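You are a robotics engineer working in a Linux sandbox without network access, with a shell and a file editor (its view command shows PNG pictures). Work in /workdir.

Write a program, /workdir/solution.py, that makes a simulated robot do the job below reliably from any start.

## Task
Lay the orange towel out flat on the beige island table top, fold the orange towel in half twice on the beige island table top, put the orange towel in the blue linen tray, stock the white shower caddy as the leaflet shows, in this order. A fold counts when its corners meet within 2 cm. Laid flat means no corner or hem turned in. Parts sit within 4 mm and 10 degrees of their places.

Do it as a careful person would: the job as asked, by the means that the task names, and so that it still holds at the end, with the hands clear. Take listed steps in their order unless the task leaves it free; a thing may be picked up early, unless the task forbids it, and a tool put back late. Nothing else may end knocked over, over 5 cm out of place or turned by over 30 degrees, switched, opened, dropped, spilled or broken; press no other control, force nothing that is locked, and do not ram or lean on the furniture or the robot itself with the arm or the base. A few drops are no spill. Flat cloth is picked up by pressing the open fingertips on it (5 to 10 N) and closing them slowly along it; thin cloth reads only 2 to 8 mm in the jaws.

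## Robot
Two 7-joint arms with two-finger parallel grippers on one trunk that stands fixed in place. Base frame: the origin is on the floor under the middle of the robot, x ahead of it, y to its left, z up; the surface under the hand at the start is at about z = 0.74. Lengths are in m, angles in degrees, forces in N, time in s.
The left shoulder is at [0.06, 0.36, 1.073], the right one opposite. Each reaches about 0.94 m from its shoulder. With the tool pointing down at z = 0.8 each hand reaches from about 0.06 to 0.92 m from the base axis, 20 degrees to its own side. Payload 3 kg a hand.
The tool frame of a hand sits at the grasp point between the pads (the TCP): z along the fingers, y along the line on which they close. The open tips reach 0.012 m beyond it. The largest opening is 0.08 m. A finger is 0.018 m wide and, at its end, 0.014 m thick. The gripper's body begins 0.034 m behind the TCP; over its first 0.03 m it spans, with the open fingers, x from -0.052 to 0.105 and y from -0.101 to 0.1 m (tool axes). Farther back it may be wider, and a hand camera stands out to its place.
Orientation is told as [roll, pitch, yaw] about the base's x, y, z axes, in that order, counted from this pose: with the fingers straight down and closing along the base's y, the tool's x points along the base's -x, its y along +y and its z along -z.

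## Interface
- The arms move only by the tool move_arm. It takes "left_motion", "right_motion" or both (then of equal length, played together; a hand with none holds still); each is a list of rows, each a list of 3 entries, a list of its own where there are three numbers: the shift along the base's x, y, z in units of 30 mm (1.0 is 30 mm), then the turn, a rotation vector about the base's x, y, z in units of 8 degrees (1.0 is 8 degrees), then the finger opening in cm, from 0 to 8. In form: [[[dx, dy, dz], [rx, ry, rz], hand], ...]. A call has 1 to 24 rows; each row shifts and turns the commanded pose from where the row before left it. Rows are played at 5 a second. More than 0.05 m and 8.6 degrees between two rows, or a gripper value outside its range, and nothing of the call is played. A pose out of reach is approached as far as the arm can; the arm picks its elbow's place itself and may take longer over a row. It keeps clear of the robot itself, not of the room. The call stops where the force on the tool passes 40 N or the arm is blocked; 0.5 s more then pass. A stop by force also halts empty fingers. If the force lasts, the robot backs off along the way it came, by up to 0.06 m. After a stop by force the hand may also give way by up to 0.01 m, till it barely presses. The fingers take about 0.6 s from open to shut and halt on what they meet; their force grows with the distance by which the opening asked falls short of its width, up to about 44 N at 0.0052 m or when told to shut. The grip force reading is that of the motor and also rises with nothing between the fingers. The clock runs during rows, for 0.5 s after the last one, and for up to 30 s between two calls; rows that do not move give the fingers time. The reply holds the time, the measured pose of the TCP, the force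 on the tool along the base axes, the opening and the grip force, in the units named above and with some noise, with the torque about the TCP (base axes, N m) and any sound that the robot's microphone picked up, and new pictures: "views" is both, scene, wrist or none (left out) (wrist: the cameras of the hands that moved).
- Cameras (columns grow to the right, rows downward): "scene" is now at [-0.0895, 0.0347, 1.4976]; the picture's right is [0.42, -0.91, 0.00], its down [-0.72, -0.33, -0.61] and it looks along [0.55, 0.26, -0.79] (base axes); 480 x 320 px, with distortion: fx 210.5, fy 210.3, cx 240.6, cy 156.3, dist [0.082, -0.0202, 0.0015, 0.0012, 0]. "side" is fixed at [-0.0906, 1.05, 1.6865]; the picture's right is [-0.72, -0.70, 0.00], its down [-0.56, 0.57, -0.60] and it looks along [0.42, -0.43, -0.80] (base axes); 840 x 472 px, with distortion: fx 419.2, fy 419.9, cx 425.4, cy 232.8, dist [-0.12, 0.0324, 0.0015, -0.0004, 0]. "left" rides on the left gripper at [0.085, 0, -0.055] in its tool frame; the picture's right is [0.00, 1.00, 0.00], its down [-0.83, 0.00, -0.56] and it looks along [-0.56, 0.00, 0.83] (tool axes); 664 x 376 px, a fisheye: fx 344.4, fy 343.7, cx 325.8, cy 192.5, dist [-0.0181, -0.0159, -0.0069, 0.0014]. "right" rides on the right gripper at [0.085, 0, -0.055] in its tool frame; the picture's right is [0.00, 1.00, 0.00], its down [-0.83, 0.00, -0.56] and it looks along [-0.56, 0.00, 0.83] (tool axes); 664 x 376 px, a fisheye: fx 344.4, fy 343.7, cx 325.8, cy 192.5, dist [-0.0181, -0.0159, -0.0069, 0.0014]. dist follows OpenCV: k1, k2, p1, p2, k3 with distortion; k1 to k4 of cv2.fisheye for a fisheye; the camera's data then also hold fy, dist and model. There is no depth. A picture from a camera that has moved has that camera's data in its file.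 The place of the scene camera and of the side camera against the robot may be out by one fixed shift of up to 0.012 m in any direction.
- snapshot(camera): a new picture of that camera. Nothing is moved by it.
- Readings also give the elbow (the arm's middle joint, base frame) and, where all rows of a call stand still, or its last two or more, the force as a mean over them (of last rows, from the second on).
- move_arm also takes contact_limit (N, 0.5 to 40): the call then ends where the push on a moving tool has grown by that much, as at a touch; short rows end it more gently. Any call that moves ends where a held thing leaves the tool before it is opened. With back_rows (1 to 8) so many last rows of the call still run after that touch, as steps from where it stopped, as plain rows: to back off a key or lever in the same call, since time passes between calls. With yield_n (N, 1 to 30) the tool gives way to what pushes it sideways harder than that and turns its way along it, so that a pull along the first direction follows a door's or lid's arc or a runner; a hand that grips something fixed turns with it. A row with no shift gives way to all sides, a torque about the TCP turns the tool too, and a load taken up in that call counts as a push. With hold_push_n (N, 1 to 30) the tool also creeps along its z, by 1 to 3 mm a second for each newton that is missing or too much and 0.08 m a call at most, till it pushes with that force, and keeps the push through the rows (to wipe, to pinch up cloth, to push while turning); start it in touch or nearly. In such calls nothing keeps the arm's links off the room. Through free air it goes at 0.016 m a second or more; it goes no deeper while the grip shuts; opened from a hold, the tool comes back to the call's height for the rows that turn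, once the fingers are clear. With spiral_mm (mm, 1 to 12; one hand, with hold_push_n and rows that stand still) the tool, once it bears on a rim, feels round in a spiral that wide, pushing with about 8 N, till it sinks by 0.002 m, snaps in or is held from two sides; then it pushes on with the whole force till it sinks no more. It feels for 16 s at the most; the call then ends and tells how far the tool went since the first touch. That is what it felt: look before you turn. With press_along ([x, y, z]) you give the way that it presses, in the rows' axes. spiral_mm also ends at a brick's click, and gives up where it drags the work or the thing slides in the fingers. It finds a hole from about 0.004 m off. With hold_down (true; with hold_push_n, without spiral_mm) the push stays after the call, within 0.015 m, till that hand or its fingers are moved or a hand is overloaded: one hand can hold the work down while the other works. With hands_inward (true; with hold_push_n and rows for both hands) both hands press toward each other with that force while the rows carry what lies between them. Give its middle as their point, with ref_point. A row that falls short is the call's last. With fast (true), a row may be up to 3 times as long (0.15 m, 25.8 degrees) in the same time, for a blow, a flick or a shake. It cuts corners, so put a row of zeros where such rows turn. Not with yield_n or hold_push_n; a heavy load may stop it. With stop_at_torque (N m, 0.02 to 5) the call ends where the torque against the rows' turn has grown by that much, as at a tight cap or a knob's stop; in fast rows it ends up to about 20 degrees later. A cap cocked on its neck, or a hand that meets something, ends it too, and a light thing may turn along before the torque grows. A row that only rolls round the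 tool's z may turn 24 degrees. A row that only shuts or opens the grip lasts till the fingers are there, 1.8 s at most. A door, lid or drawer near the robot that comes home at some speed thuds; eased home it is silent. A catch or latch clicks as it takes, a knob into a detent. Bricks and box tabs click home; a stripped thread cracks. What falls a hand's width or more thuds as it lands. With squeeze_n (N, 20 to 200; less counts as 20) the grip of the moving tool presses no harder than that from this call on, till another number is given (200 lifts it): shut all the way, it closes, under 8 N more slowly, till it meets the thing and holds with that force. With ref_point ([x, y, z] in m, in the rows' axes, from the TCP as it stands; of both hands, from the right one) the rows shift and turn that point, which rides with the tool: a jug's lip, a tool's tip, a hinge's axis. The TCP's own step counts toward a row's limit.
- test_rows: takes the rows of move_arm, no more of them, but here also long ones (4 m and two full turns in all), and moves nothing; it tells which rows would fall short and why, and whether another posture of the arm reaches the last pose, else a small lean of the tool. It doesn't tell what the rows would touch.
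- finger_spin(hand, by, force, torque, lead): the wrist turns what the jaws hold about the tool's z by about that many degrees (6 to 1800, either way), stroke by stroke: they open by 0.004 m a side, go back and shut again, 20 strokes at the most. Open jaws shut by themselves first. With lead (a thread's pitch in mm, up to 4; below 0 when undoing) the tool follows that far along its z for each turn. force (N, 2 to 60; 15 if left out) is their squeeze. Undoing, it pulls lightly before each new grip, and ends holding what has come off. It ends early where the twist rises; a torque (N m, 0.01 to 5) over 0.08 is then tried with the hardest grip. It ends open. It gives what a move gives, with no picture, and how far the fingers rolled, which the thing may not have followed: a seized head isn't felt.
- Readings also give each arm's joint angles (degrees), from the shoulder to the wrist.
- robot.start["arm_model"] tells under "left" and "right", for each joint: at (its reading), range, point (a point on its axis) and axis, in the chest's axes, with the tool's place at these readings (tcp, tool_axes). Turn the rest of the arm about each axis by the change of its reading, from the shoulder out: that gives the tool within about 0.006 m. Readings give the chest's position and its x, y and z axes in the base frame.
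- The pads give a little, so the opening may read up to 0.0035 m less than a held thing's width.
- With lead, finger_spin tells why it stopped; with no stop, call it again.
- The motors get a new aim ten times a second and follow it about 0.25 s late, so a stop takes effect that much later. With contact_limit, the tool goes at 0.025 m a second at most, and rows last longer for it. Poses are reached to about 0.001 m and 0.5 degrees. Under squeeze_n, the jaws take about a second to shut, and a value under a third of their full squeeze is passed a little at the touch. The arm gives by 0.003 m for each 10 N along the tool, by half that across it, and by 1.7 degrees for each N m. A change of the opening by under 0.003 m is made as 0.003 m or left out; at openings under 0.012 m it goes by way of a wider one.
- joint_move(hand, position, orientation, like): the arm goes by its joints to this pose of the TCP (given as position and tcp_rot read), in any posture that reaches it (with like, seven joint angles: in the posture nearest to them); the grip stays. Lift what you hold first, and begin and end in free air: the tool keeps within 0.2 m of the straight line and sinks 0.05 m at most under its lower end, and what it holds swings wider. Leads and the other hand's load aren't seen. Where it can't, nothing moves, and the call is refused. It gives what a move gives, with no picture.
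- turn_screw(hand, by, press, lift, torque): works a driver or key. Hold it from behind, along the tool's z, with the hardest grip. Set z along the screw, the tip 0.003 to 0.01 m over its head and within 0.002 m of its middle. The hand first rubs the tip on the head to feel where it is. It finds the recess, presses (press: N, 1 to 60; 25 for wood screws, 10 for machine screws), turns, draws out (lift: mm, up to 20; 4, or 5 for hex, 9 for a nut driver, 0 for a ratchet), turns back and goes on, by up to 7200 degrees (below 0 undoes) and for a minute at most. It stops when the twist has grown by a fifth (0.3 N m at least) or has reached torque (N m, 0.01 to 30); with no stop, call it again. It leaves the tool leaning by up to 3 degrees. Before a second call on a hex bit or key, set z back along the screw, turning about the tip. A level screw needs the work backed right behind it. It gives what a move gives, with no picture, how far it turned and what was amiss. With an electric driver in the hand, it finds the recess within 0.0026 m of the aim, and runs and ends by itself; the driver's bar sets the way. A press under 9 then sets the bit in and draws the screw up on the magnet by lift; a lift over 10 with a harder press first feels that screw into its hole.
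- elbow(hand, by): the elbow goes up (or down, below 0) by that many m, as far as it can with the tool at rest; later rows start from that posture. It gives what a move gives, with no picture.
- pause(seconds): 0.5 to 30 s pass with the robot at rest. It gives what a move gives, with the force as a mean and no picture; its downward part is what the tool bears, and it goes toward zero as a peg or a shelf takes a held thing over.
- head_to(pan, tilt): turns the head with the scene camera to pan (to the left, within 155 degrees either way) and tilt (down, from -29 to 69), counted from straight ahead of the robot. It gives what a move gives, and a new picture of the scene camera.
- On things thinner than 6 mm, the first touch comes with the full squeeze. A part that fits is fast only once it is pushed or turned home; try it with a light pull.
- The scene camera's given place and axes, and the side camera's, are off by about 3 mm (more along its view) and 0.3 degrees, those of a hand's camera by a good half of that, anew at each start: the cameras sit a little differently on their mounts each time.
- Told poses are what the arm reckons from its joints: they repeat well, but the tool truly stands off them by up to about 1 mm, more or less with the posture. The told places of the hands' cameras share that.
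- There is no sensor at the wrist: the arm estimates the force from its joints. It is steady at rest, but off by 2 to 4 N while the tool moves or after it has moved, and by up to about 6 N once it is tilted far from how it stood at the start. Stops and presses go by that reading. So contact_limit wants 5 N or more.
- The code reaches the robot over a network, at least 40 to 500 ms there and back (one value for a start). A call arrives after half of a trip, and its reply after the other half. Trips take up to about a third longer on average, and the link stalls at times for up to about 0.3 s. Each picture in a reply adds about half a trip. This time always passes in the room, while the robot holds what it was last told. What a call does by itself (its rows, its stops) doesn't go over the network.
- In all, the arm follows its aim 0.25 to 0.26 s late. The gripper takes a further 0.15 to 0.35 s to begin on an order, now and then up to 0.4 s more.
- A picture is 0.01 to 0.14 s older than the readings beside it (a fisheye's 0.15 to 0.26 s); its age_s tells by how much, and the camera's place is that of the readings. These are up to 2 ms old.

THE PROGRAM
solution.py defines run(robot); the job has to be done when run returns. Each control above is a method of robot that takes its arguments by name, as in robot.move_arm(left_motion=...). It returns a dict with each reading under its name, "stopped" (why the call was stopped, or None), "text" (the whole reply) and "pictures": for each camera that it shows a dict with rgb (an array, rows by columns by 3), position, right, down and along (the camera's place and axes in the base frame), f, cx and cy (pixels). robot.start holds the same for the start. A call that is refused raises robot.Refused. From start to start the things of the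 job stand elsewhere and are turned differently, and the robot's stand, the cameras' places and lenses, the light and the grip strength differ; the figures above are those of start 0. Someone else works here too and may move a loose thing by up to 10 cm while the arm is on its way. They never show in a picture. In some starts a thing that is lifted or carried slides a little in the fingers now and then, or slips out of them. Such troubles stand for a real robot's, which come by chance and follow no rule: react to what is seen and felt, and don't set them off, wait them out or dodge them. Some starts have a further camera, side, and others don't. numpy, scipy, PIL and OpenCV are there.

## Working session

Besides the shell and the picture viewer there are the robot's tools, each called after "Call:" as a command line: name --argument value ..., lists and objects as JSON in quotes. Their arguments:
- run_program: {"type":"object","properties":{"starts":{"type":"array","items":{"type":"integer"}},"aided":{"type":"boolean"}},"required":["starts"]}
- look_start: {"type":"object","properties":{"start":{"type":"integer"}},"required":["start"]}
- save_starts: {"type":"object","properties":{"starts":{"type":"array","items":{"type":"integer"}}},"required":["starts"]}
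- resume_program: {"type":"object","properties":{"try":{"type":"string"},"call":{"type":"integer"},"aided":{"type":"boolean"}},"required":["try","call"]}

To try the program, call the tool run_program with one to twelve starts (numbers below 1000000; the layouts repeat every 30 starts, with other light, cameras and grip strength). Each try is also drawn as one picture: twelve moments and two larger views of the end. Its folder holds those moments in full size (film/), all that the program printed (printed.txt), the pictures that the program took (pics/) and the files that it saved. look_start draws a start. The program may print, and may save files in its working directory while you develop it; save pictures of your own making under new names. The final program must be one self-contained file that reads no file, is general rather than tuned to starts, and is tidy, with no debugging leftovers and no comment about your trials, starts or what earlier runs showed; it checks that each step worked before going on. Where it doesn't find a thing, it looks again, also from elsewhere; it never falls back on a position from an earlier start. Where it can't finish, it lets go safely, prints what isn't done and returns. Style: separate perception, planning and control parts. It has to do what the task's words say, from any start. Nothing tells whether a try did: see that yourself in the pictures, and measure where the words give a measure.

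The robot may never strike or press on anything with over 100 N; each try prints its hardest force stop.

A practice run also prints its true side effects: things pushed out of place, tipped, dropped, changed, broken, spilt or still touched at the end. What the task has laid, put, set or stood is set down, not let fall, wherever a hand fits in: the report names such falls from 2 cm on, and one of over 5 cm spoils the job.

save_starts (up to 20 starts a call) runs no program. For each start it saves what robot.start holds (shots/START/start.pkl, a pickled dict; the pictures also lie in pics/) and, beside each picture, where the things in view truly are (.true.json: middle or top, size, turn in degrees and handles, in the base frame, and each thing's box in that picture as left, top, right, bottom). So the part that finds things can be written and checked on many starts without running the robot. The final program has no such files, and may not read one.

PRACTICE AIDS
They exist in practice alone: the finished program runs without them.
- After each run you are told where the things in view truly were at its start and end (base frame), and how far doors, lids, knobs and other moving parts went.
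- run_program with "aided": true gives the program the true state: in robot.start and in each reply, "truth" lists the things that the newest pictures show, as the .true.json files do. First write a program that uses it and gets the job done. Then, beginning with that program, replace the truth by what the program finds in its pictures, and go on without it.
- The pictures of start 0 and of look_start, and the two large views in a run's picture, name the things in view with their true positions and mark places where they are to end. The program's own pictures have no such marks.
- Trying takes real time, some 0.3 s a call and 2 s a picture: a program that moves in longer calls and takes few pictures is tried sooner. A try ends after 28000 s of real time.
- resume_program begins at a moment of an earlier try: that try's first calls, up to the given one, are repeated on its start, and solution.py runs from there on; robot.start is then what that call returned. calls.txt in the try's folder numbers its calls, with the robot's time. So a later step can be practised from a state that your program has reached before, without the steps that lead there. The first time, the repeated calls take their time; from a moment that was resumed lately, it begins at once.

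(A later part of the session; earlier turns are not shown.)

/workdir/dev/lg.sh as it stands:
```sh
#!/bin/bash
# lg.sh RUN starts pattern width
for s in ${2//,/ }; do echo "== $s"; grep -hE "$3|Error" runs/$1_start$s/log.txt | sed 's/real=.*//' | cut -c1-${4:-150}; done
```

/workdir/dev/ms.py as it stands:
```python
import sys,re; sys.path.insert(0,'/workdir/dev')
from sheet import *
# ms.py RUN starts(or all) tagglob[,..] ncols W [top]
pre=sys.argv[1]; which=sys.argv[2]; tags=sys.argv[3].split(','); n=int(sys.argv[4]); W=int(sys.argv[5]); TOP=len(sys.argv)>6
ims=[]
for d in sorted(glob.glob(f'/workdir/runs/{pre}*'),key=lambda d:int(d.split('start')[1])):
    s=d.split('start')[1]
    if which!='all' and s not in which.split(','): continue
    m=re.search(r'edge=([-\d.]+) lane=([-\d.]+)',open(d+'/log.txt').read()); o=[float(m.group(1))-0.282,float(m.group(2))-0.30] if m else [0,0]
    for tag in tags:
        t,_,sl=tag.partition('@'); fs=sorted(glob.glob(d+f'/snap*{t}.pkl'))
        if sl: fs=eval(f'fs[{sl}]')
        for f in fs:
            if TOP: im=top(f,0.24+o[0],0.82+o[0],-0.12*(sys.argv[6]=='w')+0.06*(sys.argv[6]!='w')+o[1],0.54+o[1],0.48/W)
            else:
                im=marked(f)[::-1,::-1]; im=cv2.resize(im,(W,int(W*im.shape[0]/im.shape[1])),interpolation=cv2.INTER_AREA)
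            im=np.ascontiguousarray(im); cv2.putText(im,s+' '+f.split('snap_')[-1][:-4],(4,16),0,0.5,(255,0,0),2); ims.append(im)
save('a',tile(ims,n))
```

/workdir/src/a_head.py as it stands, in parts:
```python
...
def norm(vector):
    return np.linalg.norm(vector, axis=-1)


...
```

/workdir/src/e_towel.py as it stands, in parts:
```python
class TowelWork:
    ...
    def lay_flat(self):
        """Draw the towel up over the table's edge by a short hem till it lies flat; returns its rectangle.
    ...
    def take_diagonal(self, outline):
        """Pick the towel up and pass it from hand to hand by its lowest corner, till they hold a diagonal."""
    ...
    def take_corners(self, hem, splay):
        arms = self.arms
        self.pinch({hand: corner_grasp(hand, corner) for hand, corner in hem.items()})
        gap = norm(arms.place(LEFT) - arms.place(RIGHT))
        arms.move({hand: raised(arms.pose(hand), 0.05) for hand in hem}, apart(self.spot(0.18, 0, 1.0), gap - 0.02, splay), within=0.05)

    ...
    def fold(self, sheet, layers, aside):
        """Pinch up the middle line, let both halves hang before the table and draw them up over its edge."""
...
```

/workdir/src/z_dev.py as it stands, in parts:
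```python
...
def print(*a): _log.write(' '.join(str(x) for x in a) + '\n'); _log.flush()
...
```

Call:
run_program --starts '[60,34,66,39,70,72,75,76,78,81,82,57]' --aided true

```text
start 60: the program ran to its end; ended at 261 s after 129 calls; force stops 0; side effects: none; picture: runs/034_start60/film.png
truly, at the start (base frame, m): orange towel middle [0.525, 0.355, 0.763], its own corners [[0.516, 0.32, 0.742], [0.643, 0.256, 0.752], [0.635, 0.3, 0.773], [0.398, 0.368, 0.743]], 24% lying open; beige island table top top [0.674, 0.485, 0.74], turned -90.0 degrees; blue linen tray top [0.49, 0.015, 0.744], turned -90.0 degrees; green shampoo bottle middle [0.498, 0.566, 0.797], turned -45.0 degrees; blue shower gel bottle middle [0.416, 0.884, 0.757], turned -179.0 degrees; orange lotion bottle middle [0.384, 0.648, 0.797], turned -7.0 degrees; purple deodorant bottle middle [0.331, 0.735, 0.787], turned 111.0 degrees; pink soap bar middle [0.354, 0.837, 0.769], turned -70.0 degrees; yellow nail brush middle [0.326, 0.61, 0.773], turned -104.0 degrees; blue linen tray middle [0.49, 0.015, 0.757], turned -90.0 degrees; shower stock board middle [0.475, 0.685, 0.745], turned -90.0 degrees; white shower caddy middle [0.561, 0.7, 0.767], turned -90.0 degrees
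truly, at the end (base frame, m): orange towel middle [0.546, 0.317, 0.746], its own corners [[0.76, 0.138, 0.756], [0.77, 0.418, 0.754], [0.299, 0.43, 0.743], [0.404, 0.445, 0.75]], 65% lying open; beige island table top top [0.674, 0.485, 0.74], turned -90.0 degrees; blue linen tray top [0.49, 0.015, 0.744], turned -90.0 degrees; green shampoo bottle middle [0.498, 0.566, 0.797], turned -45.0 degrees; blue shower gel bottle middle [0.416, 0.884, 0.757], turned -179.0 degrees; orange lotion bottle middle [0.384, 0.648, 0.797], turned -7.0 degrees; purple deodorant bottle middle [0.331, 0.735, 0.787], turned 111.0 degrees; pink soap bar middle [0.354, 0.837, 0.769], turned -70.0 degrees; yellow nail brush middle [0.326, 0.61, 0.773], turned -104.0 degrees; blue linen tray middle [0.49, 0.015, 0.757], turned -90.0 degrees

start 34: the program ran to its end; ended at 234 s after 110 calls; force stops 0; side effects: none; picture: runs/034_start34/film.png
truly, at the start (base frame, m): orange towel middle [0.525, 0.405, 0.763], its own corners [[0.516, 0.37, 0.742], [0.643, 0.306, 0.752], [0.635, 0.35, 0.773], [0.398, 0.418, 0.743]], 24% lying open; beige island table top top [0.674, 0.535, 0.74], turned -90.0 degrees; blue linen tray top [0.49, 0.065, 0.744], turned -90.0 degrees; green shampoo bottle middle [0.462, 0.766, 0.797], turned 119.0 degrees; blue shower gel bottle middle [0.435, 0.852, 0.797], turned -100.0 degrees; orange lotion bottle middle [0.336, 0.657, 0.797], turned -77.0 degrees; purple deodorant bottle middle [0.5, 0.616, 0.787], turned 29.0 degrees; pink soap bar middle [0.44, 0.675, 0.773], turned -173.0 degrees; yellow nail brush middle [0.35, 0.744, 0.773], turned -84.0 degrees; blue linen tray middle [0.49, 0.065, 0.757], turned -90.0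 degrees; shower stock board middle [0.475, 0.735, 0.745], turned -90.0 degrees; white shower caddy middle [0.561, 0.75, 0.767], turned -90.0 degrees
truly, at the end (base frame, m): orange towel middle [0.533, 0.069, 0.76], its own corners [[0.475, 0.134, 0.747], [0.634, 0.001, 0.759], [0.631, -0.008, 0.754], [0.649, 0.0, 0.747]], 26% lying open; beige island table top top [0.674, 0.535, 0.74], turned -90.0 degrees; blue linen tray top [0.49, 0.065, 0.744], turned -90.0 degrees; green shampoo bottle middle [0.462, 0.766, 0.797], turned 119.0 degrees; blue shower gel bottle middle [0.435, 0.852, 0.797], turned -100.0 degrees; orange lotion bottle middle [0.336, 0.657, 0.797], turned -77.0 degrees; purple deodorant bottle middle [0.5, 0.616, 0.787], turned 29.0 degrees; pink soap bar middle [0.44, 0.675, 0.773], turned -173.0 degrees; yellow nail brush middle [0.35, 0.744, 0.773], turned -84.0 degrees; blue linen tray middle [0.49, 0.065, 0.757], turned -90.0 degrees

start 66: the program ran to its end; ended at 411 s after 176 calls; force stops 0; side effects: none; picture: runs/034_start66/film.png
truly, at the start (base frame, m): orange towel middle [0.525, 0.355, 0.763], its own corners [[0.516, 0.32, 0.742], [0.643, 0.256, 0.752], [0.635, 0.3, 0.773], [0.398, 0.368, 0.743]], 24% lying open; beige island table top top [0.674, 0.485, 0.74], turned -90.0 degrees; blue linen tray top [0.49, 0.015, 0.744], turned -90.0 degrees; green shampoo bottle middle [0.443, 0.562, 0.797], turned -111.0 degrees; blue shower gel bottle middle [0.462, 0.744, 0.797], turned 25.0 degrees; orange lotion bottle middle [0.477, 0.682, 0.797], turned -159.0 degrees; purple deodorant bottle middle [0.385, 0.606, 0.787], turned 9.0 degrees; pink soap bar middle [0.336, 0.734, 0.773],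 turned 150.0 degrees; yellow nail brush middle [0.449, 0.622, 0.773], turned 12.0 degrees; blue linen tray middle [0.49, 0.015, 0.757], turned -90.0 degrees; shower stock board middle [0.475, 0.685, 0.745], turned -90.0 degrees; white shower caddy middle [0.561, 0.7, 0.767], turned -90.0 degrees
truly, at the end (base frame, m): orange towel middle [0.536, 0.021, 0.76], its own corners [[0.476, 0.078, 0.747], [0.632, -0.047, 0.755], [0.626, -0.06, 0.751], [0.649, -0.047, 0.748]], 26% lying open; beige island table top top [0.674, 0.485, 0.74], turned -90.0 degrees; blue linen tray top [0.49, 0.015, 0.744], turned -90.0 degrees; green shampoo bottle middle [0.443, 0.562, 0.797], turned -111.0 degrees; blue shower gel bottle middle [0.462, 0.744, 0.797], turned 25.0 degrees; orange lotion bottle middle [0.477, 0.682, 0.797], turned -159.0 degrees; purple deodorant bottle middle [0.385, 0.606, 0.787], turned 9.0 degrees; pink soap bar middle [0.336, 0.734, 0.773], turned 150.0 degrees; yellow nail brush middle [0.449, 0.622, 0.773], turned 12.0 degrees; blue linen tray middle [0.49, 0.015, 0.757], turned -90.0 degrees

start 39: the program ran to its end; ended at 222 s after 125 calls; force stops 0; side effects: none; picture: runs/034_start39/film.png
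truly, at the start (base frame, m): orange towel middle [0.525, 0.354, 0.763], its own corners [[0.516, 0.32, 0.742], [0.643, 0.255, 0.752], [0.636, 0.3, 0.773], [0.398, 0.368, 0.743]], 24% lying open; beige island table top top [0.674, 0.485, 0.74], turned -90.0 degrees; blue linen tray top [0.49, 0.015, 0.744], turned -90.0 degrees; green shampoo bottle middle [0.402, 0.56, 0.797], turned -127.0 degrees; blue shower gel bottle middle [0.458, 0.748, 0.797], turned -146.0 degrees; orange lotion bottle middle [0.524, 0.557, 0.797], turned 98.0 degrees; purple deodorant bottle middle [0.43, 0.685, 0.787], turned 18.0 degrees; pink soap bar middle [0.367, 0.8, 0.773], turned -93.0 degrees; yellow nail brush middle [0.379, 0.633, 0.773], turned -162.0 degrees; blue linen tray middle [0.49, 0.015, 0.757], turned -90.0 degrees; shower stock board middle [0.475, 0.685, 0.745], turned -90.0 degrees; white shower caddy middle [0.561, 0.7, 0.767], turned -90.0 degrees
truly, at the end (base frame, m): orange towel middle [0.565, 0.287, 0.746], its own corners [[0.786, 0.169, 0.746], [0.78, 0.415, 0.743], [0.315, 0.404, 0.746], [0.345, 0.189, 0.744]], 79% lying open; beige island table top top [0.674, 0.485, 0.74], turned -90.0 degrees; blue linen tray top [0.49, 0.015, 0.744], turned -90.0 degrees; green shampoo bottle middle [0.402, 0.56, 0.797], turned -127.0 degrees; blue shower gel bottle middle [0.458, 0.748, 0.797], turned -146.0 degrees; orange lotion bottle middle [0.524, 0.557, 0.797], turned 98.0 degrees; purple deodorant bottle middle [0.43, 0.685, 0.787], turned 18.0 degrees; pink soap bar middle [0.367, 0.8, 0.773], turned -93.0 degrees; yellow nail brush middle [0.379, 0.633, 0.773], turned -162.0 degrees; blue linen tray middle [0.49, 0.015, 0.757], turned -90.0 degrees

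start 70: the program ran to its end; ended at 399 s after 197 calls; force stops 0; side effects: none; picture: runs/034_start70/film.png
truly, at the start (base frame, m): orange towel middle [0.625, 0.305, 0.763], its own corners [[0.616, 0.27, 0.742], [0.743, 0.206, 0.752], [0.735, 0.25, 0.773], [0.498, 0.318, 0.743]], 24% lying open; beige island table top top [0.774, 0.435, 0.74], turned -90.0 degrees; blue linen tray top [0.59, -0.035, 0.744], turned -90.0 degrees; green shampoo bottle middle [0.628, 0.509, 0.797], turned 13.0 degrees; blue shower gel bottle middle [0.527, 0.764, 0.797], turned 76.0 degrees; orange lotion bottle middle [0.475, 0.615, 0.797], turned 151.0 degrees; purple deodorant bottle middle [0.535, 0.553, 0.787], turned 34.0 degrees; pink soap bar middle [0.451, 0.717, 0.773], turned -15.0 degrees; yellow nail brush middle [0.427, 0.548, 0.773], turned -139.0 degrees; blue linen tray middle [0.59, -0.035, 0.757], turned -90.0 degrees
truly, at the end (base frame, m): orange towel middle [0.647, 0.227, 0.757], its own corners [[0.595, 0.1, 0.745], [0.579, 0.126, 0.754], [0.564, 0.134, 0.743], [0.58, 0.108, 0.746]], 27% lying open; beige island table top top [0.774, 0.435, 0.74], turned -90.0 degrees; blue linen tray top [0.59, -0.035, 0.744], turned -90.0 degrees; green shampoo bottle middle [0.628, 0.509, 0.797], turned 13.0 degrees; blue shower gel bottle middle [0.527, 0.764, 0.797], turned 76.0 degrees; orange lotion bottle middle [0.475, 0.615, 0.797], turned 151.0 degrees; purple deodorant bottle middle [0.535, 0.553, 0.787], turned 34.0 degrees; pink soap bar middle [0.451, 0.717, 0.773], turned -15.0 degrees; yellow nail brush middle [0.427, 0.548, 0.773], turned -139.0 degrees; blue linen tray middle [0.59, -0.035, 0.757], turned -90.0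 degrees

start 72: the program ran to its end; ended at 255 s after 130 calls; force stops 0; side effects: none; picture: runs/034_start72/film.png
truly, at the start (base frame, m): orange towel middle [0.525, 0.355, 0.763], its own corners [[0.516, 0.32, 0.742], [0.643, 0.256, 0.752], [0.635, 0.3, 0.773], [0.398, 0.368, 0.743]], 24% lying open; beige island table top top [0.674, 0.485, 0.74], turned -90.0 degrees; blue linen tray top [0.49, 0.015, 0.744], turned -90.0 degrees; green shampoo bottle middle [0.463, 0.575, 0.797], turned 26.0 degrees; blue shower gel bottle middle [0.407, 0.805, 0.797], turned 135.0 degrees; orange lotion bottle middle [0.409, 0.719, 0.797], turned 89.0 degrees; purple deodorant bottle middle [0.47, 0.665, 0.787], turned -29.0 degrees; pink soap bar middle [0.288, 0.803, 0.751], turned 86.0 degrees; yellow nail brush middle [0.352, 0.594, 0.773], turned -143.0 degrees; shower stock board middle [0.475, 0.685, 0.745], turned -90.0 degrees; blue linen tray middle [0.49, 0.015, 0.757], turned -90.0 degrees; white shower caddy middle [0.561, 0.7, 0.767], turned -90.0 degrees
truly, at the end (base frame, m): orange towel middle [0.564, 0.272, 0.755], its own corners [[0.574, 0.154, 0.743], [0.525, 0.171, 0.761], [0.506, 0.167, 0.747], [0.523, 0.148, 0.747]], 26% lying open; beige island table top top [0.674, 0.485, 0.74], turned -90.0 degrees; blue linen tray top [0.49, 0.015, 0.744], turned -90.0 degrees; green shampoo bottle middle [0.463, 0.575, 0.797], turned 26.0 degrees; blue shower gel bottle middle [0.407, 0.805, 0.797], turned 135.0 degrees; orange lotion bottle middle [0.409, 0.719, 0.797], turned 89.0 degrees; purple deodorant bottle middle [0.47, 0.665, 0.787], turned -29.0 degrees; pink soap bar middle [0.288, 0.803, 0.751],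 turned 86.0 degrees; yellow nail brush middle [0.352, 0.594, 0.773], turned -143.0 degrees; blue linen tray middle [0.49, 0.015, 0.757], turned -90.0 degrees

start 75: the program ran to its end; ended at 231 s after 110 calls; force stops 0; side effects: none; picture: runs/034_start75/film.png
truly, at the start (base frame, m): orange towel middle [0.525, 0.354, 0.763], its own corners [[0.516, 0.32, 0.742], [0.643, 0.255, 0.752], [0.636, 0.3, 0.773], [0.398, 0.368, 0.743]], 24% lying open; beige island table top top [0.674, 0.485, 0.74], turned -90.0 degrees; blue linen tray top [0.49, 0.015, 0.744], turned -90.0 degrees; green shampoo bottle middle [0.431, 0.609, 0.797], turned -112.0 degrees; blue shower gel bottle middle [0.441, 0.811, 0.797], turned 52.0 degrees; orange lotion bottle middle [0.445, 0.72, 0.797], turned -118.0 degrees; purple deodorant bottle middle [0.537, 0.564, 0.787], turned 123.0 degrees; pink soap bar middle [0.334, 0.787, 0.773], turned 175.0 degrees; yellow nail brush middle [0.365, 0.673, 0.773], turned -90.0 degrees; blue linen tray middle [0.49, 0.015, 0.757], turned -90.0 degrees; shower stock board middle [0.475, 0.685, 0.745], turned -90.0 degrees; white shower caddy middle [0.561, 0.7, 0.767], turned -90.0 degrees
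truly, at the end (base frame, m): orange towel middle [0.537, 0.026, 0.762], its own corners [[0.495, 0.105, 0.747], [0.649, -0.023, 0.758], [0.649, -0.049, 0.753], [0.649, -0.046, 0.747]], 27% lying open; beige island table top top [0.674, 0.485, 0.74], turned -90.0 degrees; blue linen tray top [0.49, 0.015, 0.744], turned -90.0 degrees; green shampoo bottle middle [0.431, 0.609, 0.797], turned -112.0 degrees; blue shower gel bottle middle [0.441, 0.811, 0.797], turned 52.0 degrees; orange lotion bottle middle [0.445, 0.72, 0.797], turned -118.0 degrees; purple deodorant bottle middle [0.537, 0.564, 0.787], turned 123.0 degrees; pink soap bar middle [0.334, 0.787, 0.773], turned 175.0 degrees; yellow nail brush middle [0.365, 0.673, 0.773], turned -90.0 degrees; blue linen tray middle [0.49, 0.015, 0.757], turned -90.0 degrees

start 76: the program ran to its end; ended at 292 s after 130 calls; force stops 0; side effects: none; picture: runs/034_start76/film.png
truly, at the start (base frame, m): orange towel middle [0.525, 0.355, 0.763], its own corners [[0.516, 0.32, 0.742], [0.643, 0.256, 0.752], [0.635, 0.3, 0.773], [0.398, 0.368, 0.743]], 24% lying open; beige island table top top [0.674, 0.485, 0.74], turned -90.0 degrees; blue linen tray top [0.49, 0.015, 0.744], turned -90.0 degrees; green shampoo bottle middle [0.432, 0.558, 0.797], turned 152.0 degrees; blue shower gel bottle middle [0.465, 0.805, 0.797], turned -69.0 degrees; orange lotion bottle middle [0.46, 0.71, 0.797], turned -121.0 degrees; purple deodorant bottle middle [0.507, 0.565, 0.787], turned -83.0 degrees; pink soap bar middle [0.346, 0.766, 0.773], turned 95.0 degrees; yellow nail brush middle [0.381, 0.655, 0.773], turned 15.0 degrees; blue linen tray middle [0.49, 0.015, 0.757], turned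 -90.0 degrees; shower stock board middle [0.475, 0.685, 0.745], turned -90.0 degrees; white shower caddy middle [0.561, 0.7, 0.767], turned -90.0 degrees
truly, at the end (base frame, m): orange towel middle [0.567, 0.298, 0.753], its own corners [[0.524, 0.175, 0.745], [0.506, 0.193, 0.758], [0.494, 0.194, 0.75], [0.497, 0.171, 0.751]], 28% lying open; beige island table top top [0.674, 0.485, 0.74], turned -90.0 degrees; blue linen tray top [0.49, 0.015, 0.744], turned -90.0 degrees; green shampoo bottle middle [0.432, 0.558, 0.797], turned 152.0 degrees; blue shower gel bottle middle [0.465, 0.805, 0.797], turned -69.0 degrees; orange lotion bottle middle [0.46, 0.71, 0.797], turned -121.0 degrees; purple deodorant bottle middle [0.507, 0.565, 0.787], turned -83.0 degrees; pink soap bar middle [0.346, 0.766, 0.773], turned 95.0 degrees; yellow nail brush middle [0.381, 0.655, 0.773], turned 15.0 degrees; blue linen tray middle [0.49, 0.015, 0.757], turned -90.0 degrees

start 78: the program ran to its end; ended at 363 s after 161 calls; force stops 0; side effects: none; picture: runs/034_start78/film.png
truly, at the start (base frame, m): orange towel middle [0.575, 0.305, 0.763], its own corners [[0.566, 0.27, 0.742], [0.693, 0.206, 0.752], [0.685, 0.25, 0.773], [0.448, 0.318, 0.743]], 24% lying open; beige island table top top [0.724, 0.435, 0.74], turned -90.0 degrees; blue linen tray top [0.54, -0.035, 0.744], turned -90.0 degrees; green shampoo bottle middle [0.493, 0.507, 0.797], turned -105.0 degrees; blue shower gel bottle middle [0.421, 0.631, 0.797], turned -79.0 degrees; orange lotion bottle middle [0.484, 0.601, 0.797], turned 26.0 degrees; purple deodorant bottle middle [0.38, 0.556, 0.787], turned 13.0 degrees; pink soap bar middle [0.377, 0.696,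 0.773], turned -47.0 degrees; yellow nail brush middle [0.398, 0.805, 0.75], turned 46.0 degrees; blue linen tray middle [0.54, -0.035, 0.757], turned -90.0 degrees; shower stock board middle [0.525, 0.635, 0.745], turned -90.0 degrees; white shower caddy middle [0.611, 0.65, 0.767], turned -90.0 degrees
truly, at the end (base frame, m): orange towel middle [0.624, 0.249, 0.757], its own corners [[0.549, 0.141, 0.747], [0.55, 0.149, 0.743], [0.605, 0.144, 0.743], [0.575, 0.13, 0.746]], 24% lying open; beige island table top top [0.724, 0.435, 0.74], turned -90.0 degrees; blue linen tray top [0.54, -0.035, 0.744], turned -90.0 degrees; green shampoo bottle middle [0.493, 0.507, 0.797], turned -105.0 degrees; blue shower gel bottle middle [0.421, 0.631, 0.797], turned -79.0 degrees; orange lotion bottle middle [0.484, 0.601, 0.797], turned 26.0 degrees; purple deodorant bottle middle [0.38, 0.556, 0.787], turned 13.0 degrees; pink soap bar middle [0.377, 0.696, 0.773], turned -47.0 degrees; yellow nail brush middle [0.398, 0.805, 0.75], turned 46.0 degrees; blue linen tray middle [0.54, -0.035, 0.757], turned -90.0 degrees

start 81: the program ran to its end; ended at 290 s after 149 calls; force stops 0; side effects: none; picture: runs/034_start81/film.png
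truly, at the start (base frame, m): orange towel middle [0.575, 0.254, 0.763], its own corners [[0.566, 0.22, 0.742], [0.693, 0.155, 0.752], [0.686, 0.2, 0.773], [0.448, 0.268, 0.743]], 24% lying open; beige island table top top [0.724, 0.385, 0.74], turned -90.0 degrees; blue linen tray top [0.54, -0.085, 0.744], turned -90.0 degrees; green shampoo bottle middle [0.503, 0.531, 0.797], turned -172.0 degrees; blue shower gel bottle middle [0.477, 0.648, 0.797], turned 158.0 degrees; orange lotion bottle middle [0.495, 0.588, 0.797], turned -90.0 degrees; purple deodorant bottle middle [0.431, 0.592, 0.787], turned -25.0 degrees; pink soap bar middle [0.425, 0.511, 0.773], turned 10.0 degrees; yellow nail brush middle [0.485, 0.734, 0.769], turned 55.0 degrees; blue linen tray middle [0.54, -0.085, 0.757], turned -90.0 degrees; shower stock board middle [0.525, 0.585, 0.745], turned -90.0 degrees
truly, at the end (base frame, m): orange towel middle [0.613, 0.195, 0.747], its own corners [[0.824, 0.044, 0.754], [0.823, 0.315, 0.752], [0.353, 0.269, 0.743], [0.458, 0.291, 0.76]], 62% lying open; beige island table top top [0.724, 0.385, 0.74], turned -90.0 degrees; blue linen tray top [0.54, -0.085, 0.744], turned -90.0 degrees; green shampoo bottle middle [0.503, 0.531, 0.797], turned -172.0 degrees; blue shower gel bottle middle [0.477, 0.648, 0.797], turned 158.0 degrees; orange lotion bottle middle [0.495, 0.588, 0.797], turned -90.0 degrees; purple deodorant bottle middle [0.431, 0.592, 0.787], turned -25.0 degrees; pink soap bar middle [0.425, 0.511, 0.773], turned 10.0 degrees; yellow nail brush middle [0.485, 0.734, 0.769], turned 55.0 degrees; blue linen tray middle [0.54, -0.085, 0.757], turned -90.0 degrees

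start 82: the program ran to its end; ended at 460 s after 234 calls; force stops 0; side effects: none; picture: runs/034_start82/film.png
truly, at the start (base frame, m): orange towel middle [0.675, 0.004, 0.763], its own corners [[0.666, -0.03, 0.742], [0.793, -0.095, 0.752], [0.786, -0.05, 0.773], [0.548, 0.018, 0.743]], 24% lying open; beige island table top top [0.824, 0.135, 0.74], turned -90.0 degrees; blue linen tray top [0.64, -0.335, 0.744], turned -90.0 degrees; green shampoo bottle middle [0.639, 0.207, 0.797], turned -10.0 degrees; blue shower gel bottle middle [0.543, 0.457, 0.797], turned -114.0 degrees; orange lotion bottle middle [0.568, 0.338, 0.797], turned -61.0 degrees; purple deodorant bottle middle [0.621, 0.361, 0.787], turned 174.0 degrees; pink soap bar middle [0.463, 0.47, 0.77], turned 148.0 degrees; yellow nail brush middle [0.504, 0.281, 0.773], turned -173.0 degrees; shower stock board middle [0.625, 0.335, 0.745], turned -90.0 degrees; white shower caddy middle [0.711, 0.35, 0.767], turned -90.0 degrees; blue linen tray middle [0.64, -0.335, 0.757], turned -90.0 degrees
truly, at the end (base frame, m): orange towel middle [0.615, -0.07, 0.753], its own corners [[0.558, -0.182, 0.745], [0.547, -0.175, 0.743], [0.557, -0.183, 0.756], [0.569, -0.188, 0.748]], 26% lying open; beige island table top top [0.824, 0.135, 0.74], turned -90.0 degrees; blue linen tray top [0.64, -0.335, 0.744], turned -90.0 degrees; green shampoo bottle middle [0.639, 0.207, 0.797], turned -10.0 degrees; blue shower gel bottle middle [0.543, 0.457, 0.797], turned -114.0 degrees; orange lotion bottle middle [0.568, 0.338, 0.797], turned -61.0 degrees; purple deodorant bottle middle [0.621, 0.361, 0.787], turned 174.0 degrees; pink soap bar middle [0.463, 0.47,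 0.77], turned 148.0 degrees; yellow nail brush middle [0.504, 0.281, 0.773], turned -173.0 degrees; shower stock board middle [0.625, 0.335, 0.745], turned -90.0 degrees; white shower caddy middle [0.711, 0.35, 0.767], turned -90.0 degrees

start 57: the program ran to its end; ended at 323 s after 148 calls; force stops 0; side effects: none; picture: runs/034_start57/film.png
truly, at the start (base frame, m): orange towel middle [0.675, 0.005, 0.763], its own corners [[0.666, -0.03, 0.742], [0.793, -0.094, 0.752], [0.786, -0.05, 0.773], [0.548, 0.018, 0.743]], 24% lying open; beige island table top top [0.824, 0.135, 0.74], turned -90.0 degrees; blue linen tray top [0.64, -0.335, 0.744], turned -90.0 degrees; green shampoo bottle middle [0.62, 0.229, 0.797], turned -59.0 degrees; blue shower gel bottle middle [0.565, 0.411, 0.797], turned -61.0 degrees; orange lotion bottle middle [0.596, 0.311, 0.797], turned 179.0 degrees; purple deodorant bottle middle [0.504, 0.21, 0.787], turned 96.0 degrees; pink soap bar middle [0.622, 0.488, 0.769], turned 65.0 degrees; yellow nail brush middle [0.437, 0.312, 0.75], turned 53.0 degrees; shower stock board middle [0.625, 0.335, 0.745], turned -90.0 degrees; white shower caddy middle [0.711, 0.35, 0.767], turned -90.0 degrees; blue linen tray middle [0.64, -0.335, 0.757], turned -90.0 degrees; teal work t-shirt middle [0.861, 0.594, 0.786], its own corners (two of the hem, then the upper outer ends) [[0.904, 0.693, 0.742], [0.885, 0.661, 0.741], [0.821, 0.691, 0.77], [0.835, 0.69, 0.744]], the middle of its top edge [0.839, 0.535, 0.819], 12% lying open
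truly, at the end (base frame, m): orange towel middle [0.704, -0.317, 0.763], its own corners [[0.773, -0.318, 0.778], [0.792, -0.359, 0.764], [0.797, -0.436, 0.753], [0.796, -0.437, 0.747]], 25% lying open; beige island table top top [0.824, 0.135, 0.74], turned -90.0 degrees; blue linen tray top [0.64, -0.335, 0.744], turned -90.0 degrees; green shampoo bottle middle [0.62, 0.229, 0.797], turned -59.0 degrees; blue shower gel bottle middle [0.565, 0.411, 0.797], turned -61.0 degrees; orange lotion bottle middle [0.596, 0.311, 0.797], turned 179.0 degrees; purple deodorant bottle middle [0.504, 0.21, 0.787], turned 96.0 degrees; pink soap bar middle [0.622, 0.488, 0.769], turned 65.0 degrees; yellow nail brush middle [0.437, 0.312, 0.75], turned 53.0 degrees; shower stock board middle [0.625, 0.335, 0.745], turned -90.0 degrees; white shower caddy middle [0.711, 0.35, 0.767], turned -90.0 degrees; blue linen tray middle [0.64, -0.335, 0.757], turned -90.0 degrees
```

```bash
cd /workdir && cat > dev/fl.sh <<'E'
#!/bin/bash
# fl.sh RUN [starts] : one-line flow of each try
for d in $(ls -d runs/$1_start* | sort -V); do s=${d##*start}; if [ -n "$2" ] && [[ ",$2," != *",$s,"* ]]; then continue; fi
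echo -n "$s: "; grep -hE "^> (take_diagonal|take_corners|lay_toward_robot|draw_over_edge|fold|turn_quarter|put_in_tray|take_lowest_corner)|^(Laying|Beginning)|^< lay_flat|Error|^END" $d/log.txt | sed -E 's/real=.*//; s/> take_diagonal.*/DIAG/; s/> take_lowest.*/low/; s/> take_corners.*/corners/; s/> lay_toward.*/trail/; s/> draw_over.*/draw/; s/> fold.*/FOLD/; s/> turn_q.*/turn/; s/> put_in.*/TRAY/; s/< lay_flat.*/FLAT/; s/(Laying the towel flat, once more|Beginning again with the towel): (.{1,60}).*/[\2]/' | tr '\n' ' '; echo; done
E
chmod +x dev/fl.sh; dev/fl.sh 034; python dev/ms.py 034 all '_look@1:4' 9 200 t
```

```text
34: DIAG low draw FLAT FOLD turn FOLD TRAY [the left hand fell short of its goal]     if SPY[0].last['time'] > 200: raise RuntimeError('enough') RuntimeError: enough END 234.2  
39: DIAG low draw DIAG low low draw     if SPY[0].last['time'] > 200: raise RuntimeError('enough') RuntimeError: enough END 222.0  
57: DIAG low [the left hand lost what it held] DIAG low low draw FLAT FOLD turn FOLD TRAY END 322.9  
60: DIAG low draw corners draw DIAG low draw     if SPY[0].last['time'] > 200: raise RuntimeError('enough') RuntimeError: enough END 261.2  
66: DIAG low draw corners draw DIAG low draw FLAT FOLD turn FOLD TRAY [the left hand fell short of its goal]     if SPY[0].last['time'] > 200: raise RuntimeError('enough') RuntimeError: enough END 410.5  
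70: DIAG low draw DIAG low draw FLAT FOLD turn FOLD TRAY [the fingers did not get hold of the cloth] corners draw     if SPY[0].last['time'] > 200: raise RuntimeError('enough') RuntimeError: enough END 398.3  
72: DIAG low draw FLAT FOLD turn FOLD TRAY [the fingers did not get hold of the cloth] corners draw     if SPY[0].last['time'] > 200: raise RuntimeError('enough') RuntimeError: enough END 255.1  
75: DIAG low draw FLAT FOLD turn FOLD TRAY [the left hand fell short of its goal]     if SPY[0].last['time'] > 200: raise RuntimeError('enough') RuntimeError: enough END 230.6  
76: DIAG low draw FLAT FOLD turn FOLD TRAY [the fingers did not get hold of the cloth] corners draw     if SPY[0].last['time'] > 200: raise RuntimeError('enough') RuntimeError: enough END 291.4  
78: DIAG [the fingers did not get hold of the cloth] DIAG low draw FLAT FOLD turn FOLD TRAY [the fingers did not get hold of the cloth] corners draw     if SPY[0].last['time'] > 200: raise RuntimeError('enough') RuntimeError: enough END 362.4  
81: DIAG low draw corners draw DIAG low [the left hand lost what it held] DIAG low draw     if SPY[0].last['time'] > 200: raise RuntimeError('enough') RuntimeError: enough END 289.5  
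82: DIAG low draw DIAG low [the corner next to the held one does not show] DIAG low low low draw FLAT FOLD turn FOLD TRAY [the fingers did not get hold of the cloth]     if SPY[0].last['time'] > 200: raise RuntimeError('enough') RuntimeError: enough END 460.3  
```

View /workdir/tmp/a.png

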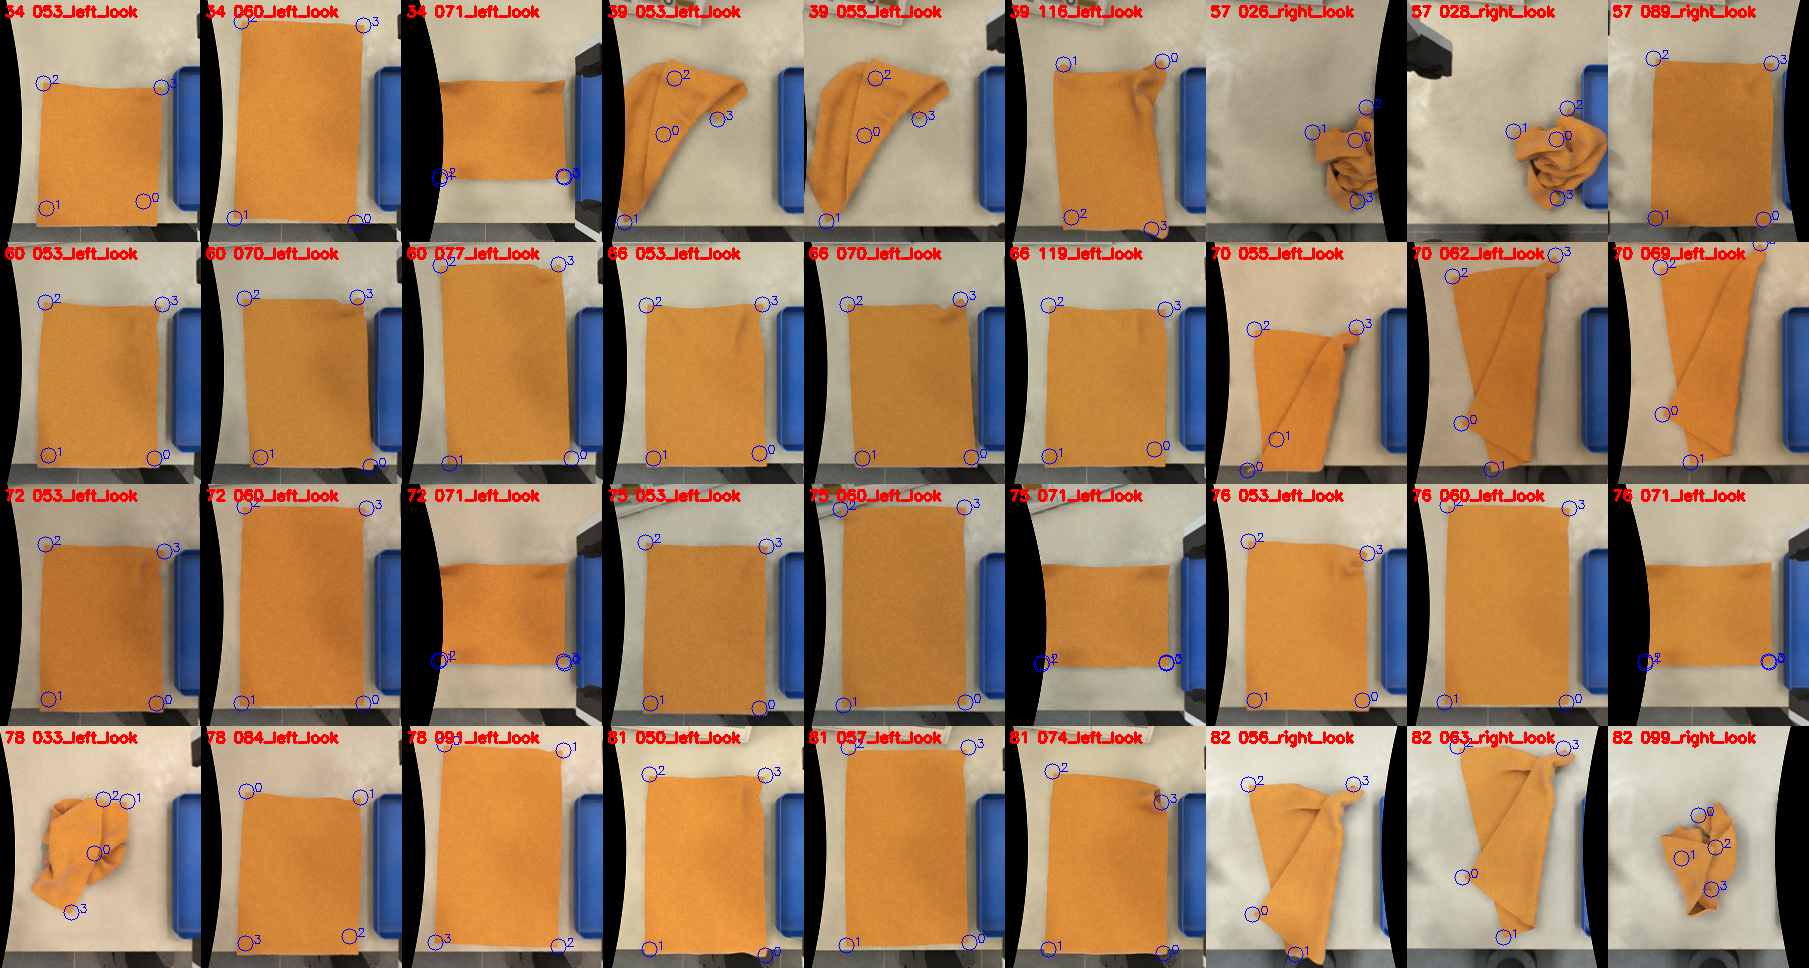

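```bash
cd /workdir && dev/lg.sh 034 60,81 '^RECT|^CORNERS|^> (take_corners|slide|pull)|^Table' 170 | head -40; cat > dev/folds.py <<'E'
import sys,glob,re,pickle,numpy as np
np.set_printoptions(precision=0,suppress=True,linewidth=200)
for d in sorted(glob.glob(f'/workdir/runs/{sys.argv[1]}_*'),key=lambda d:int(d.split('start')[1])):
    L=open(d+'/log.txt').read().split('\n'); cur=None; tr=None
    for l in L:
        m=re.match(r'> (fold|turn_quarter|put_in_tray)',l)
        if m: cur=m.group(1)[:4]+('2' if 'layers=2' in l else '')
        m=re.search(r'snap \w+ \w+ (\[\[.*\]\]) ([\d.]+) ([\d.]+)',l)
        if m: tr=np.array(eval(m.group(1)))*1000; top=m.group(3)
        if re.match(r'[<!] measure',l) and cur:
            D=np.linalg.norm(tr[:,None]-tr,axis=2); H=np.linalg.norm((tr[:,None]-tr)[...,:2],axis=2)
            iu=np.triu_indices(4,1); k=2 if cur in('fold','turn') else 6
            print(d.split('start')[1],cur,'3d',np.sort(D[iu])[:k],'2d',np.sort(H[iu])[:k],top,re.sub(r'mid=\[.*?\] |whole.*|\.\d+','',l)[10:130])
E
python dev/folds.py 034
```

```text
== 60
Table(edge=0.2788 lane=0.3020 Rect(mid=[0.488 0.015] yaw=-0.0 size=[327.917 218.482] ext=[329.327 219.827] gaps=[7.446 7.938 7.246 8.057] bulge=5.7 whole=True))
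RECT Rect(mid=[0.532 0.342] yaw=1.7 size=[209.45  165.284] ext=[265.155 194.132] gaps=[51.878  4.109 19.902 11.692] bulge=48.8 whole=True)
CORNERS [([0.643, 0.258], 145, 4), ([0.613, 0.422], -124, 34), ([0.449, 0.313], 10, 51), ([0.377, 0.411], -27, 68), ([0.426, 0.436], -70, 68), ([0.58, 0.248], 77, 111), (
> pull_in 
RECT Rect(mid=[0.471 0.307] yaw=-1.1 size=[386.939 284.538] ext=[393.899 296.57 ] gaps=[3.62  1.202 8.805 1.466] bulge=9.9 whole=True)
CORNERS [([0.671, 0.435], -137, 6), ([0.281, 0.452], -47, 9), ([0.278, 0.159], 47, 23), ([0.662, 0.159], 129, 35)]
> take_corners {left: C([0.671 0.435] -137 6), right: C([0.662 0.159] 129 35)} 45 
> pull_in 
RECT Rect(mid=[0.479 0.287] yaw=1.0 size=[401.41 294.83] ext=[410.934 308.587] gaps=[ 5.047 14.632  1.713  9.702] bulge=14.0 whole=True)
CORNERS [([0.281, 0.423], -45, 3), ([0.68, 0.438], -137, 13), ([0.277, 0.128], 48, 34), ([0.68, 0.16], 152, 40), ([0.274, 0.201], 7, 177)]
> slide [0.63  0.293 0.   ] [0.715 0.302 0.   ] 0 
RECT Rect(mid=[0.528 0.294] yaw=1.7 size=[473.722 295.644] ext=[477.434 300.587] gaps=[ 4.393 14.297  2.189  3.294] bulge=17.2 whole=True)
CORNERS [([0.299, 0.142], 47, 7), ([0.287, 0.431], -41, 8), ([0.757, 0.449], -131, 8), ([0.759, 0.163], 144, 37)]
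> pull_in 
RECT Rect(mid=[0.476 0.339] yaw=-4.9 size=[367.443 191.041] ext=[412.767 263.435] gaps=[26.032  1.544  2.255  7.688] bulge=48.3 whole=True)
CORNERS [([0.665, 0.442], -138, 10), ([0.309, 0.443], -87, 42), ([0.277, 0.289], 50, 68), ([0.657, 0.181], 116, 99)]
> slide [0.61  0.325 0.   ] [0.715 0.302 0.   ] 0 
RECT Rect(mid=[0.551 0.329] yaw=-8.5 size=[432.247 191.395] ext=[494.769 272.926] gaps=[39.428  3.891  9.794 25.343] bulge=54.9 whole=True)
CORNERS [([0.3, 0.431], -48, 10), ([0.771, 0.421], -140, 20), ([0.296, 0.32], 35, 41), ([0.403, 0.448], -87, 48), ([0.756, 0.148], 122, 81)]
    if SPY[0].last['time'] > 200: raise RuntimeError('enough')
RuntimeError: enough
== 81
Table(edge=0.3326 lane=0.2012 Rect(mid=[ 0.542 -0.086] yaw=0.1 size=[327.913 217.641] ext=[329.387 219.11 ] gaps=[8.115 7.502 7.387 7.443] bulge=5.5 whole=True))
RECT Rect(mid=[0.581 0.239] yaw=2.0 size=[208.493 163.833] ext=[262.468 193.365] gaps=[50.916  4.256 19.727  6.03 ] bulge=48.1 whole=True)
CORNERS [([0.691, 0.156], 144, 2), ([0.659, 0.321], -121, 38), ([0.498, 0.211], 10, 55), ([0.426, 0.308], -26, 67), ([0.479, 0.334], -115, 89), ([0.63, 0.146], 76, 111), 
> pull_in 
RECT Rect(mid=[0.539 0.199] yaw=0.5 size=[421.048 285.339] ext=[429.754 293.691] gaps=[ 3.044  2.189 11.919  2.616] bulge=11.1 whole=True)
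CORNERS [([0.749, 0.33], -139, 4), ([0.33, 0.34], -45, 6), ([0.327, 0.052], 43, 21), ([0.747, 0.057], 126, 31)]
> slide [0.699 0.2   0.   ] [0.769 0.201 0.   ] 0 
RECT Rect(mid=[0.579 0.199] yaw=0.8 size=[468.822 289.511] ext=[471.629 292.752] gaps=[ 5.988  1.681 11.775  1.961] bulge=10.0 whole=True)
CORNERS [([0.353, 0.051], 46, 2), ([0.344, 0.339], -44, 7), ([0.81, 0.334], -137, 11), ([0.813, 0.056], 133, 24)]
> take_corners {left: C([0.81  0.334] -137 11), right: C([0.813 0.056] 133 24)} 45 
> pull_in 
RECT Rect(mid=[0.538 0.196] yaw=-1.5 size=[421.466 285.603] ext=[429.46  294.595] gaps=[ 4.311 36.718  7.221  0.235] bulge=25.9 whole=True)
CORNERS [([0.332, 0.346], -50, 6), ([0.329, 0.054], 46, 6), ([0.757, 0.324], -139, 18), ([0.718, 0.073], 121, 64), ([0.659, 0.054], 108, 119)]
> slide [0.696 0.199 0.   ] [0.769 0.201 0.   ] 0 
RECT Rect(mid=[0.585 0.201] yaw=-3.5 size=[470.395 290.688] ext=[475.131 292.926] gaps=[ 3.414 35.783  3.646  3.207] bulge=25.3 whole=True)
CORNERS [([0.362, 0.359], -48, 1), ([0.345, 0.071], 42, 6), ([0.829, 0.328], -140, 13), ([0.782, 0.065], 114, 82), ([0.737, 0.051], 103, 124)]
RECT Rect(mid=[0.583 0.2  ] yaw=-3.1 size=[460.198 289.172] ext=[467.038 296.509] gaps=[10.632 27.727  4.517  2.517] bulge=19.4 whole=True)
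34 fold 3d [5. 6.] 2d [2. 4.] 0.774 Rect(yaw=0 size=[233 282] ext=[239 294] gaps=[3 2 0 2] bulge=7 
34 turn 3d [5. 7.] 2d [1. 5.] 0.762 Rect(yaw=-3 size=[289 234] ext=[297 244] gaps=[5 2 4 3] bulge=8 
34 fold2 3d [ 8. 12. 14. 15. 16. 17.] 2d [ 6.  7.  9. 10. 12. 14.] 0.765 Rect(yaw=-1 size=[157 241] ext=[160 245] gaps=[ 8  1 10  1] bulge=7 
34 put_ 3d [ 8. 12. 14. 15. 16. 17.] 2d [ 6.  7.  9. 10. 12. 14.] 0.765  the left hand fell short of its goal
57 fold 3d [5. 7.] 2d [1. 2.] 0.783 Rect(yaw=-0 size=[237 272] ext=[242 286] gaps=[3 2 8 3] bulge=7 
57 turn 3d [6. 7.] 2d [1. 3.] 0.767 Rect(yaw=-5 size=[290 236] ext=[299 242] gaps=[4 3 5 3] bulge=5 
57 fold2 3d [ 9. 11. 14. 16. 19. 19.] 2d [ 2.  9.  9. 11. 16. 18.] 0.768 Rect(yaw=0 size=[157 242] ext=[161 245] gaps=[ 9  0 13  5] bulge=9 
57 put_ 3d [  6.  47.  78.  80. 123. 125.] 2d [  1.  45.  77.  78. 120. 121.] 0.802 Rect(yaw=-2 size=[186 168] ext=[209 206] gaps=[38  3 23  7] bulge=27 
66 fold 3d [5. 6.] 2d [2. 3.] 0.772 Rect(yaw=0 size=[232 277] ext=[239 289] gaps=[3 3 2 1] bulge=8 
66 turn 3d [5. 6.] 2d [2. 3.] 0.752 Rect(yaw=-5 size=[288 234 ] ext=[294 242] gaps=[6 2 7 0] bulge=7 
66 fold2 3d [ 7. 11. 13. 15. 16. 19.] 2d [ 6.  8.  9. 11. 14. 15.] 0.775 Rect(yaw=-1 size=[155 240] ext=[159   245] gaps=[ 9  2 24   2 ] bulge=17 
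66 put_ 3d [ 7. 11. 13. 15. 16. 19.] 2d [ 6.  8.  9. 11. 14. 15.] 0.775  the left hand fell short of its goal
70 fold 3d [5. 7.] 2d [1. 4.] 0.759 Rect(yaw=-0 size=[236 283] ext=[247  296] gaps=[3 0 8 3] bulge=15 
70 turn 3d [5. 7.] 2d [2. 4.] 0.753 Rect(yaw=-4 size=[291 237] ext=[298 246] gaps=[6 3  5 1] bulge=6 
70 fold2 3d [ 7. 11. 11. 14. 15. 16.] 2d [ 4.  7.  9.  9. 13. 14.] 0.769 Rect(yaw=-1 size=[158 245] ext=[161 248  ] gaps=[10  3  8  3] bulge=7 
72 fold 3d [6. 6.] 2d [3. 3.] 0.777 Rect(yaw=-0 size=[237 284] ext=[242 298] gaps=[2 2 4 3] bulge=8 
72 turn 3d [6. 7.] 2d [3. 5.] 0.775 Rect(yaw=-4 size=[293  237] ext=[302 243] gaps=[5 2 4 5] bulge=6 
72 fold2 3d [ 8. 14. 15. 16. 18. 20.] 2d [ 6.  8. 12. 13. 14. 18.] 0.77 Rect(yaw=-0 size=[159  243] ext=[161 246] gaps=[9 3  7 2] bulge=7 
75 fold 3d [6. 7.] 2d [3. 3.] 0.772 Rect(yaw=0 size=[238 284] ext=[246 299] gaps=[4 3 6 2] bulge=10 
75 turn 3d [6. 6.] 2d [2. 4.] 0.773 Rect(yaw=-5 size=[292 239] ext=[300   245] gaps=[5 4  5 2] bulge=5 
75 fold2 3d [ 7. 13. 13. 17. 18. 20.] 2d [ 6.  7.  9. 12. 16. 18.] 0.769 Rect(yaw=-1 size=[160 245] ext=[165 249] gaps=[10  2 12  2] bulge=9 
75 put_ 3d [ 7. 13. 13. 17. 18. 20.] 2d [ 6.  7.  9. 12. 16. 18.] 0.769  the left hand fell short of its goal
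76 fold 3d [6. 6.] 2d [0. 3.] 0.772 Rect(yaw=0 size=[237 284] ext=[243  293] gaps=[5 0 4  2 ] bulge=8 
76 turn 3d [6. 7.] 2d [1. 5.] 0.752 Rect(yaw=-5 size=[292 237] ext=[298 246] gaps=[6 3 5 2] bulge=7 
76 fold2 3d [ 7. 11. 12. 13. 16. 18.] 2d [ 6.  6.  6. 11. 11. 15.] 0.767 Rect(yaw=-2 size=[159 243] ext=[162 246] gaps=[ 7  3 12  2] bulge=8 
78 fold 3d [5. 9.] 2d [1. 4.] 0.778 Rect(yaw=-1 size=[235 280] ext=[242 299 ] gaps=[5 3 4  0 ] bulge=13 
78 turn 3d [ 5. 10.] 2d [2. 5.] 0.787 Rect(yaw=-4 size=[291 235] ext=[305 240] gaps=[ 3  5 23   1] bulge=24 
78 fold2 3d [ 6. 11. 15. 31. 32. 34.] 2d [ 1. 10. 11. 23. 30. 31.] 0.772 Rect(yaw=0 size=[160 244] ext=[163 251] gaps=[11  7  8  5] bulge=9 
82 fold 3d [6. 9.] 2d [1. 1.] 0.755 Rect(yaw=0 size=[235  275] ext=[247 285] gaps=[3 0  7 3] bulge=12 
82 turn 3d [6. 9.] 2d [1. 2.] 0.754 Rect(yaw=-5 size=[292 238] ext=[298 246] gaps=[7 4 4 0] bulge=6 
82 fold2 3d [ 8. 21. 24. 25. 30. 36.] 2d [ 8. 12. 18. 19. 30. 36.] 0.771 Rect(yaw=-1 size=[157 247 ] ext=[164 249] gaps=[13  3 14  3] bulge=10 
```

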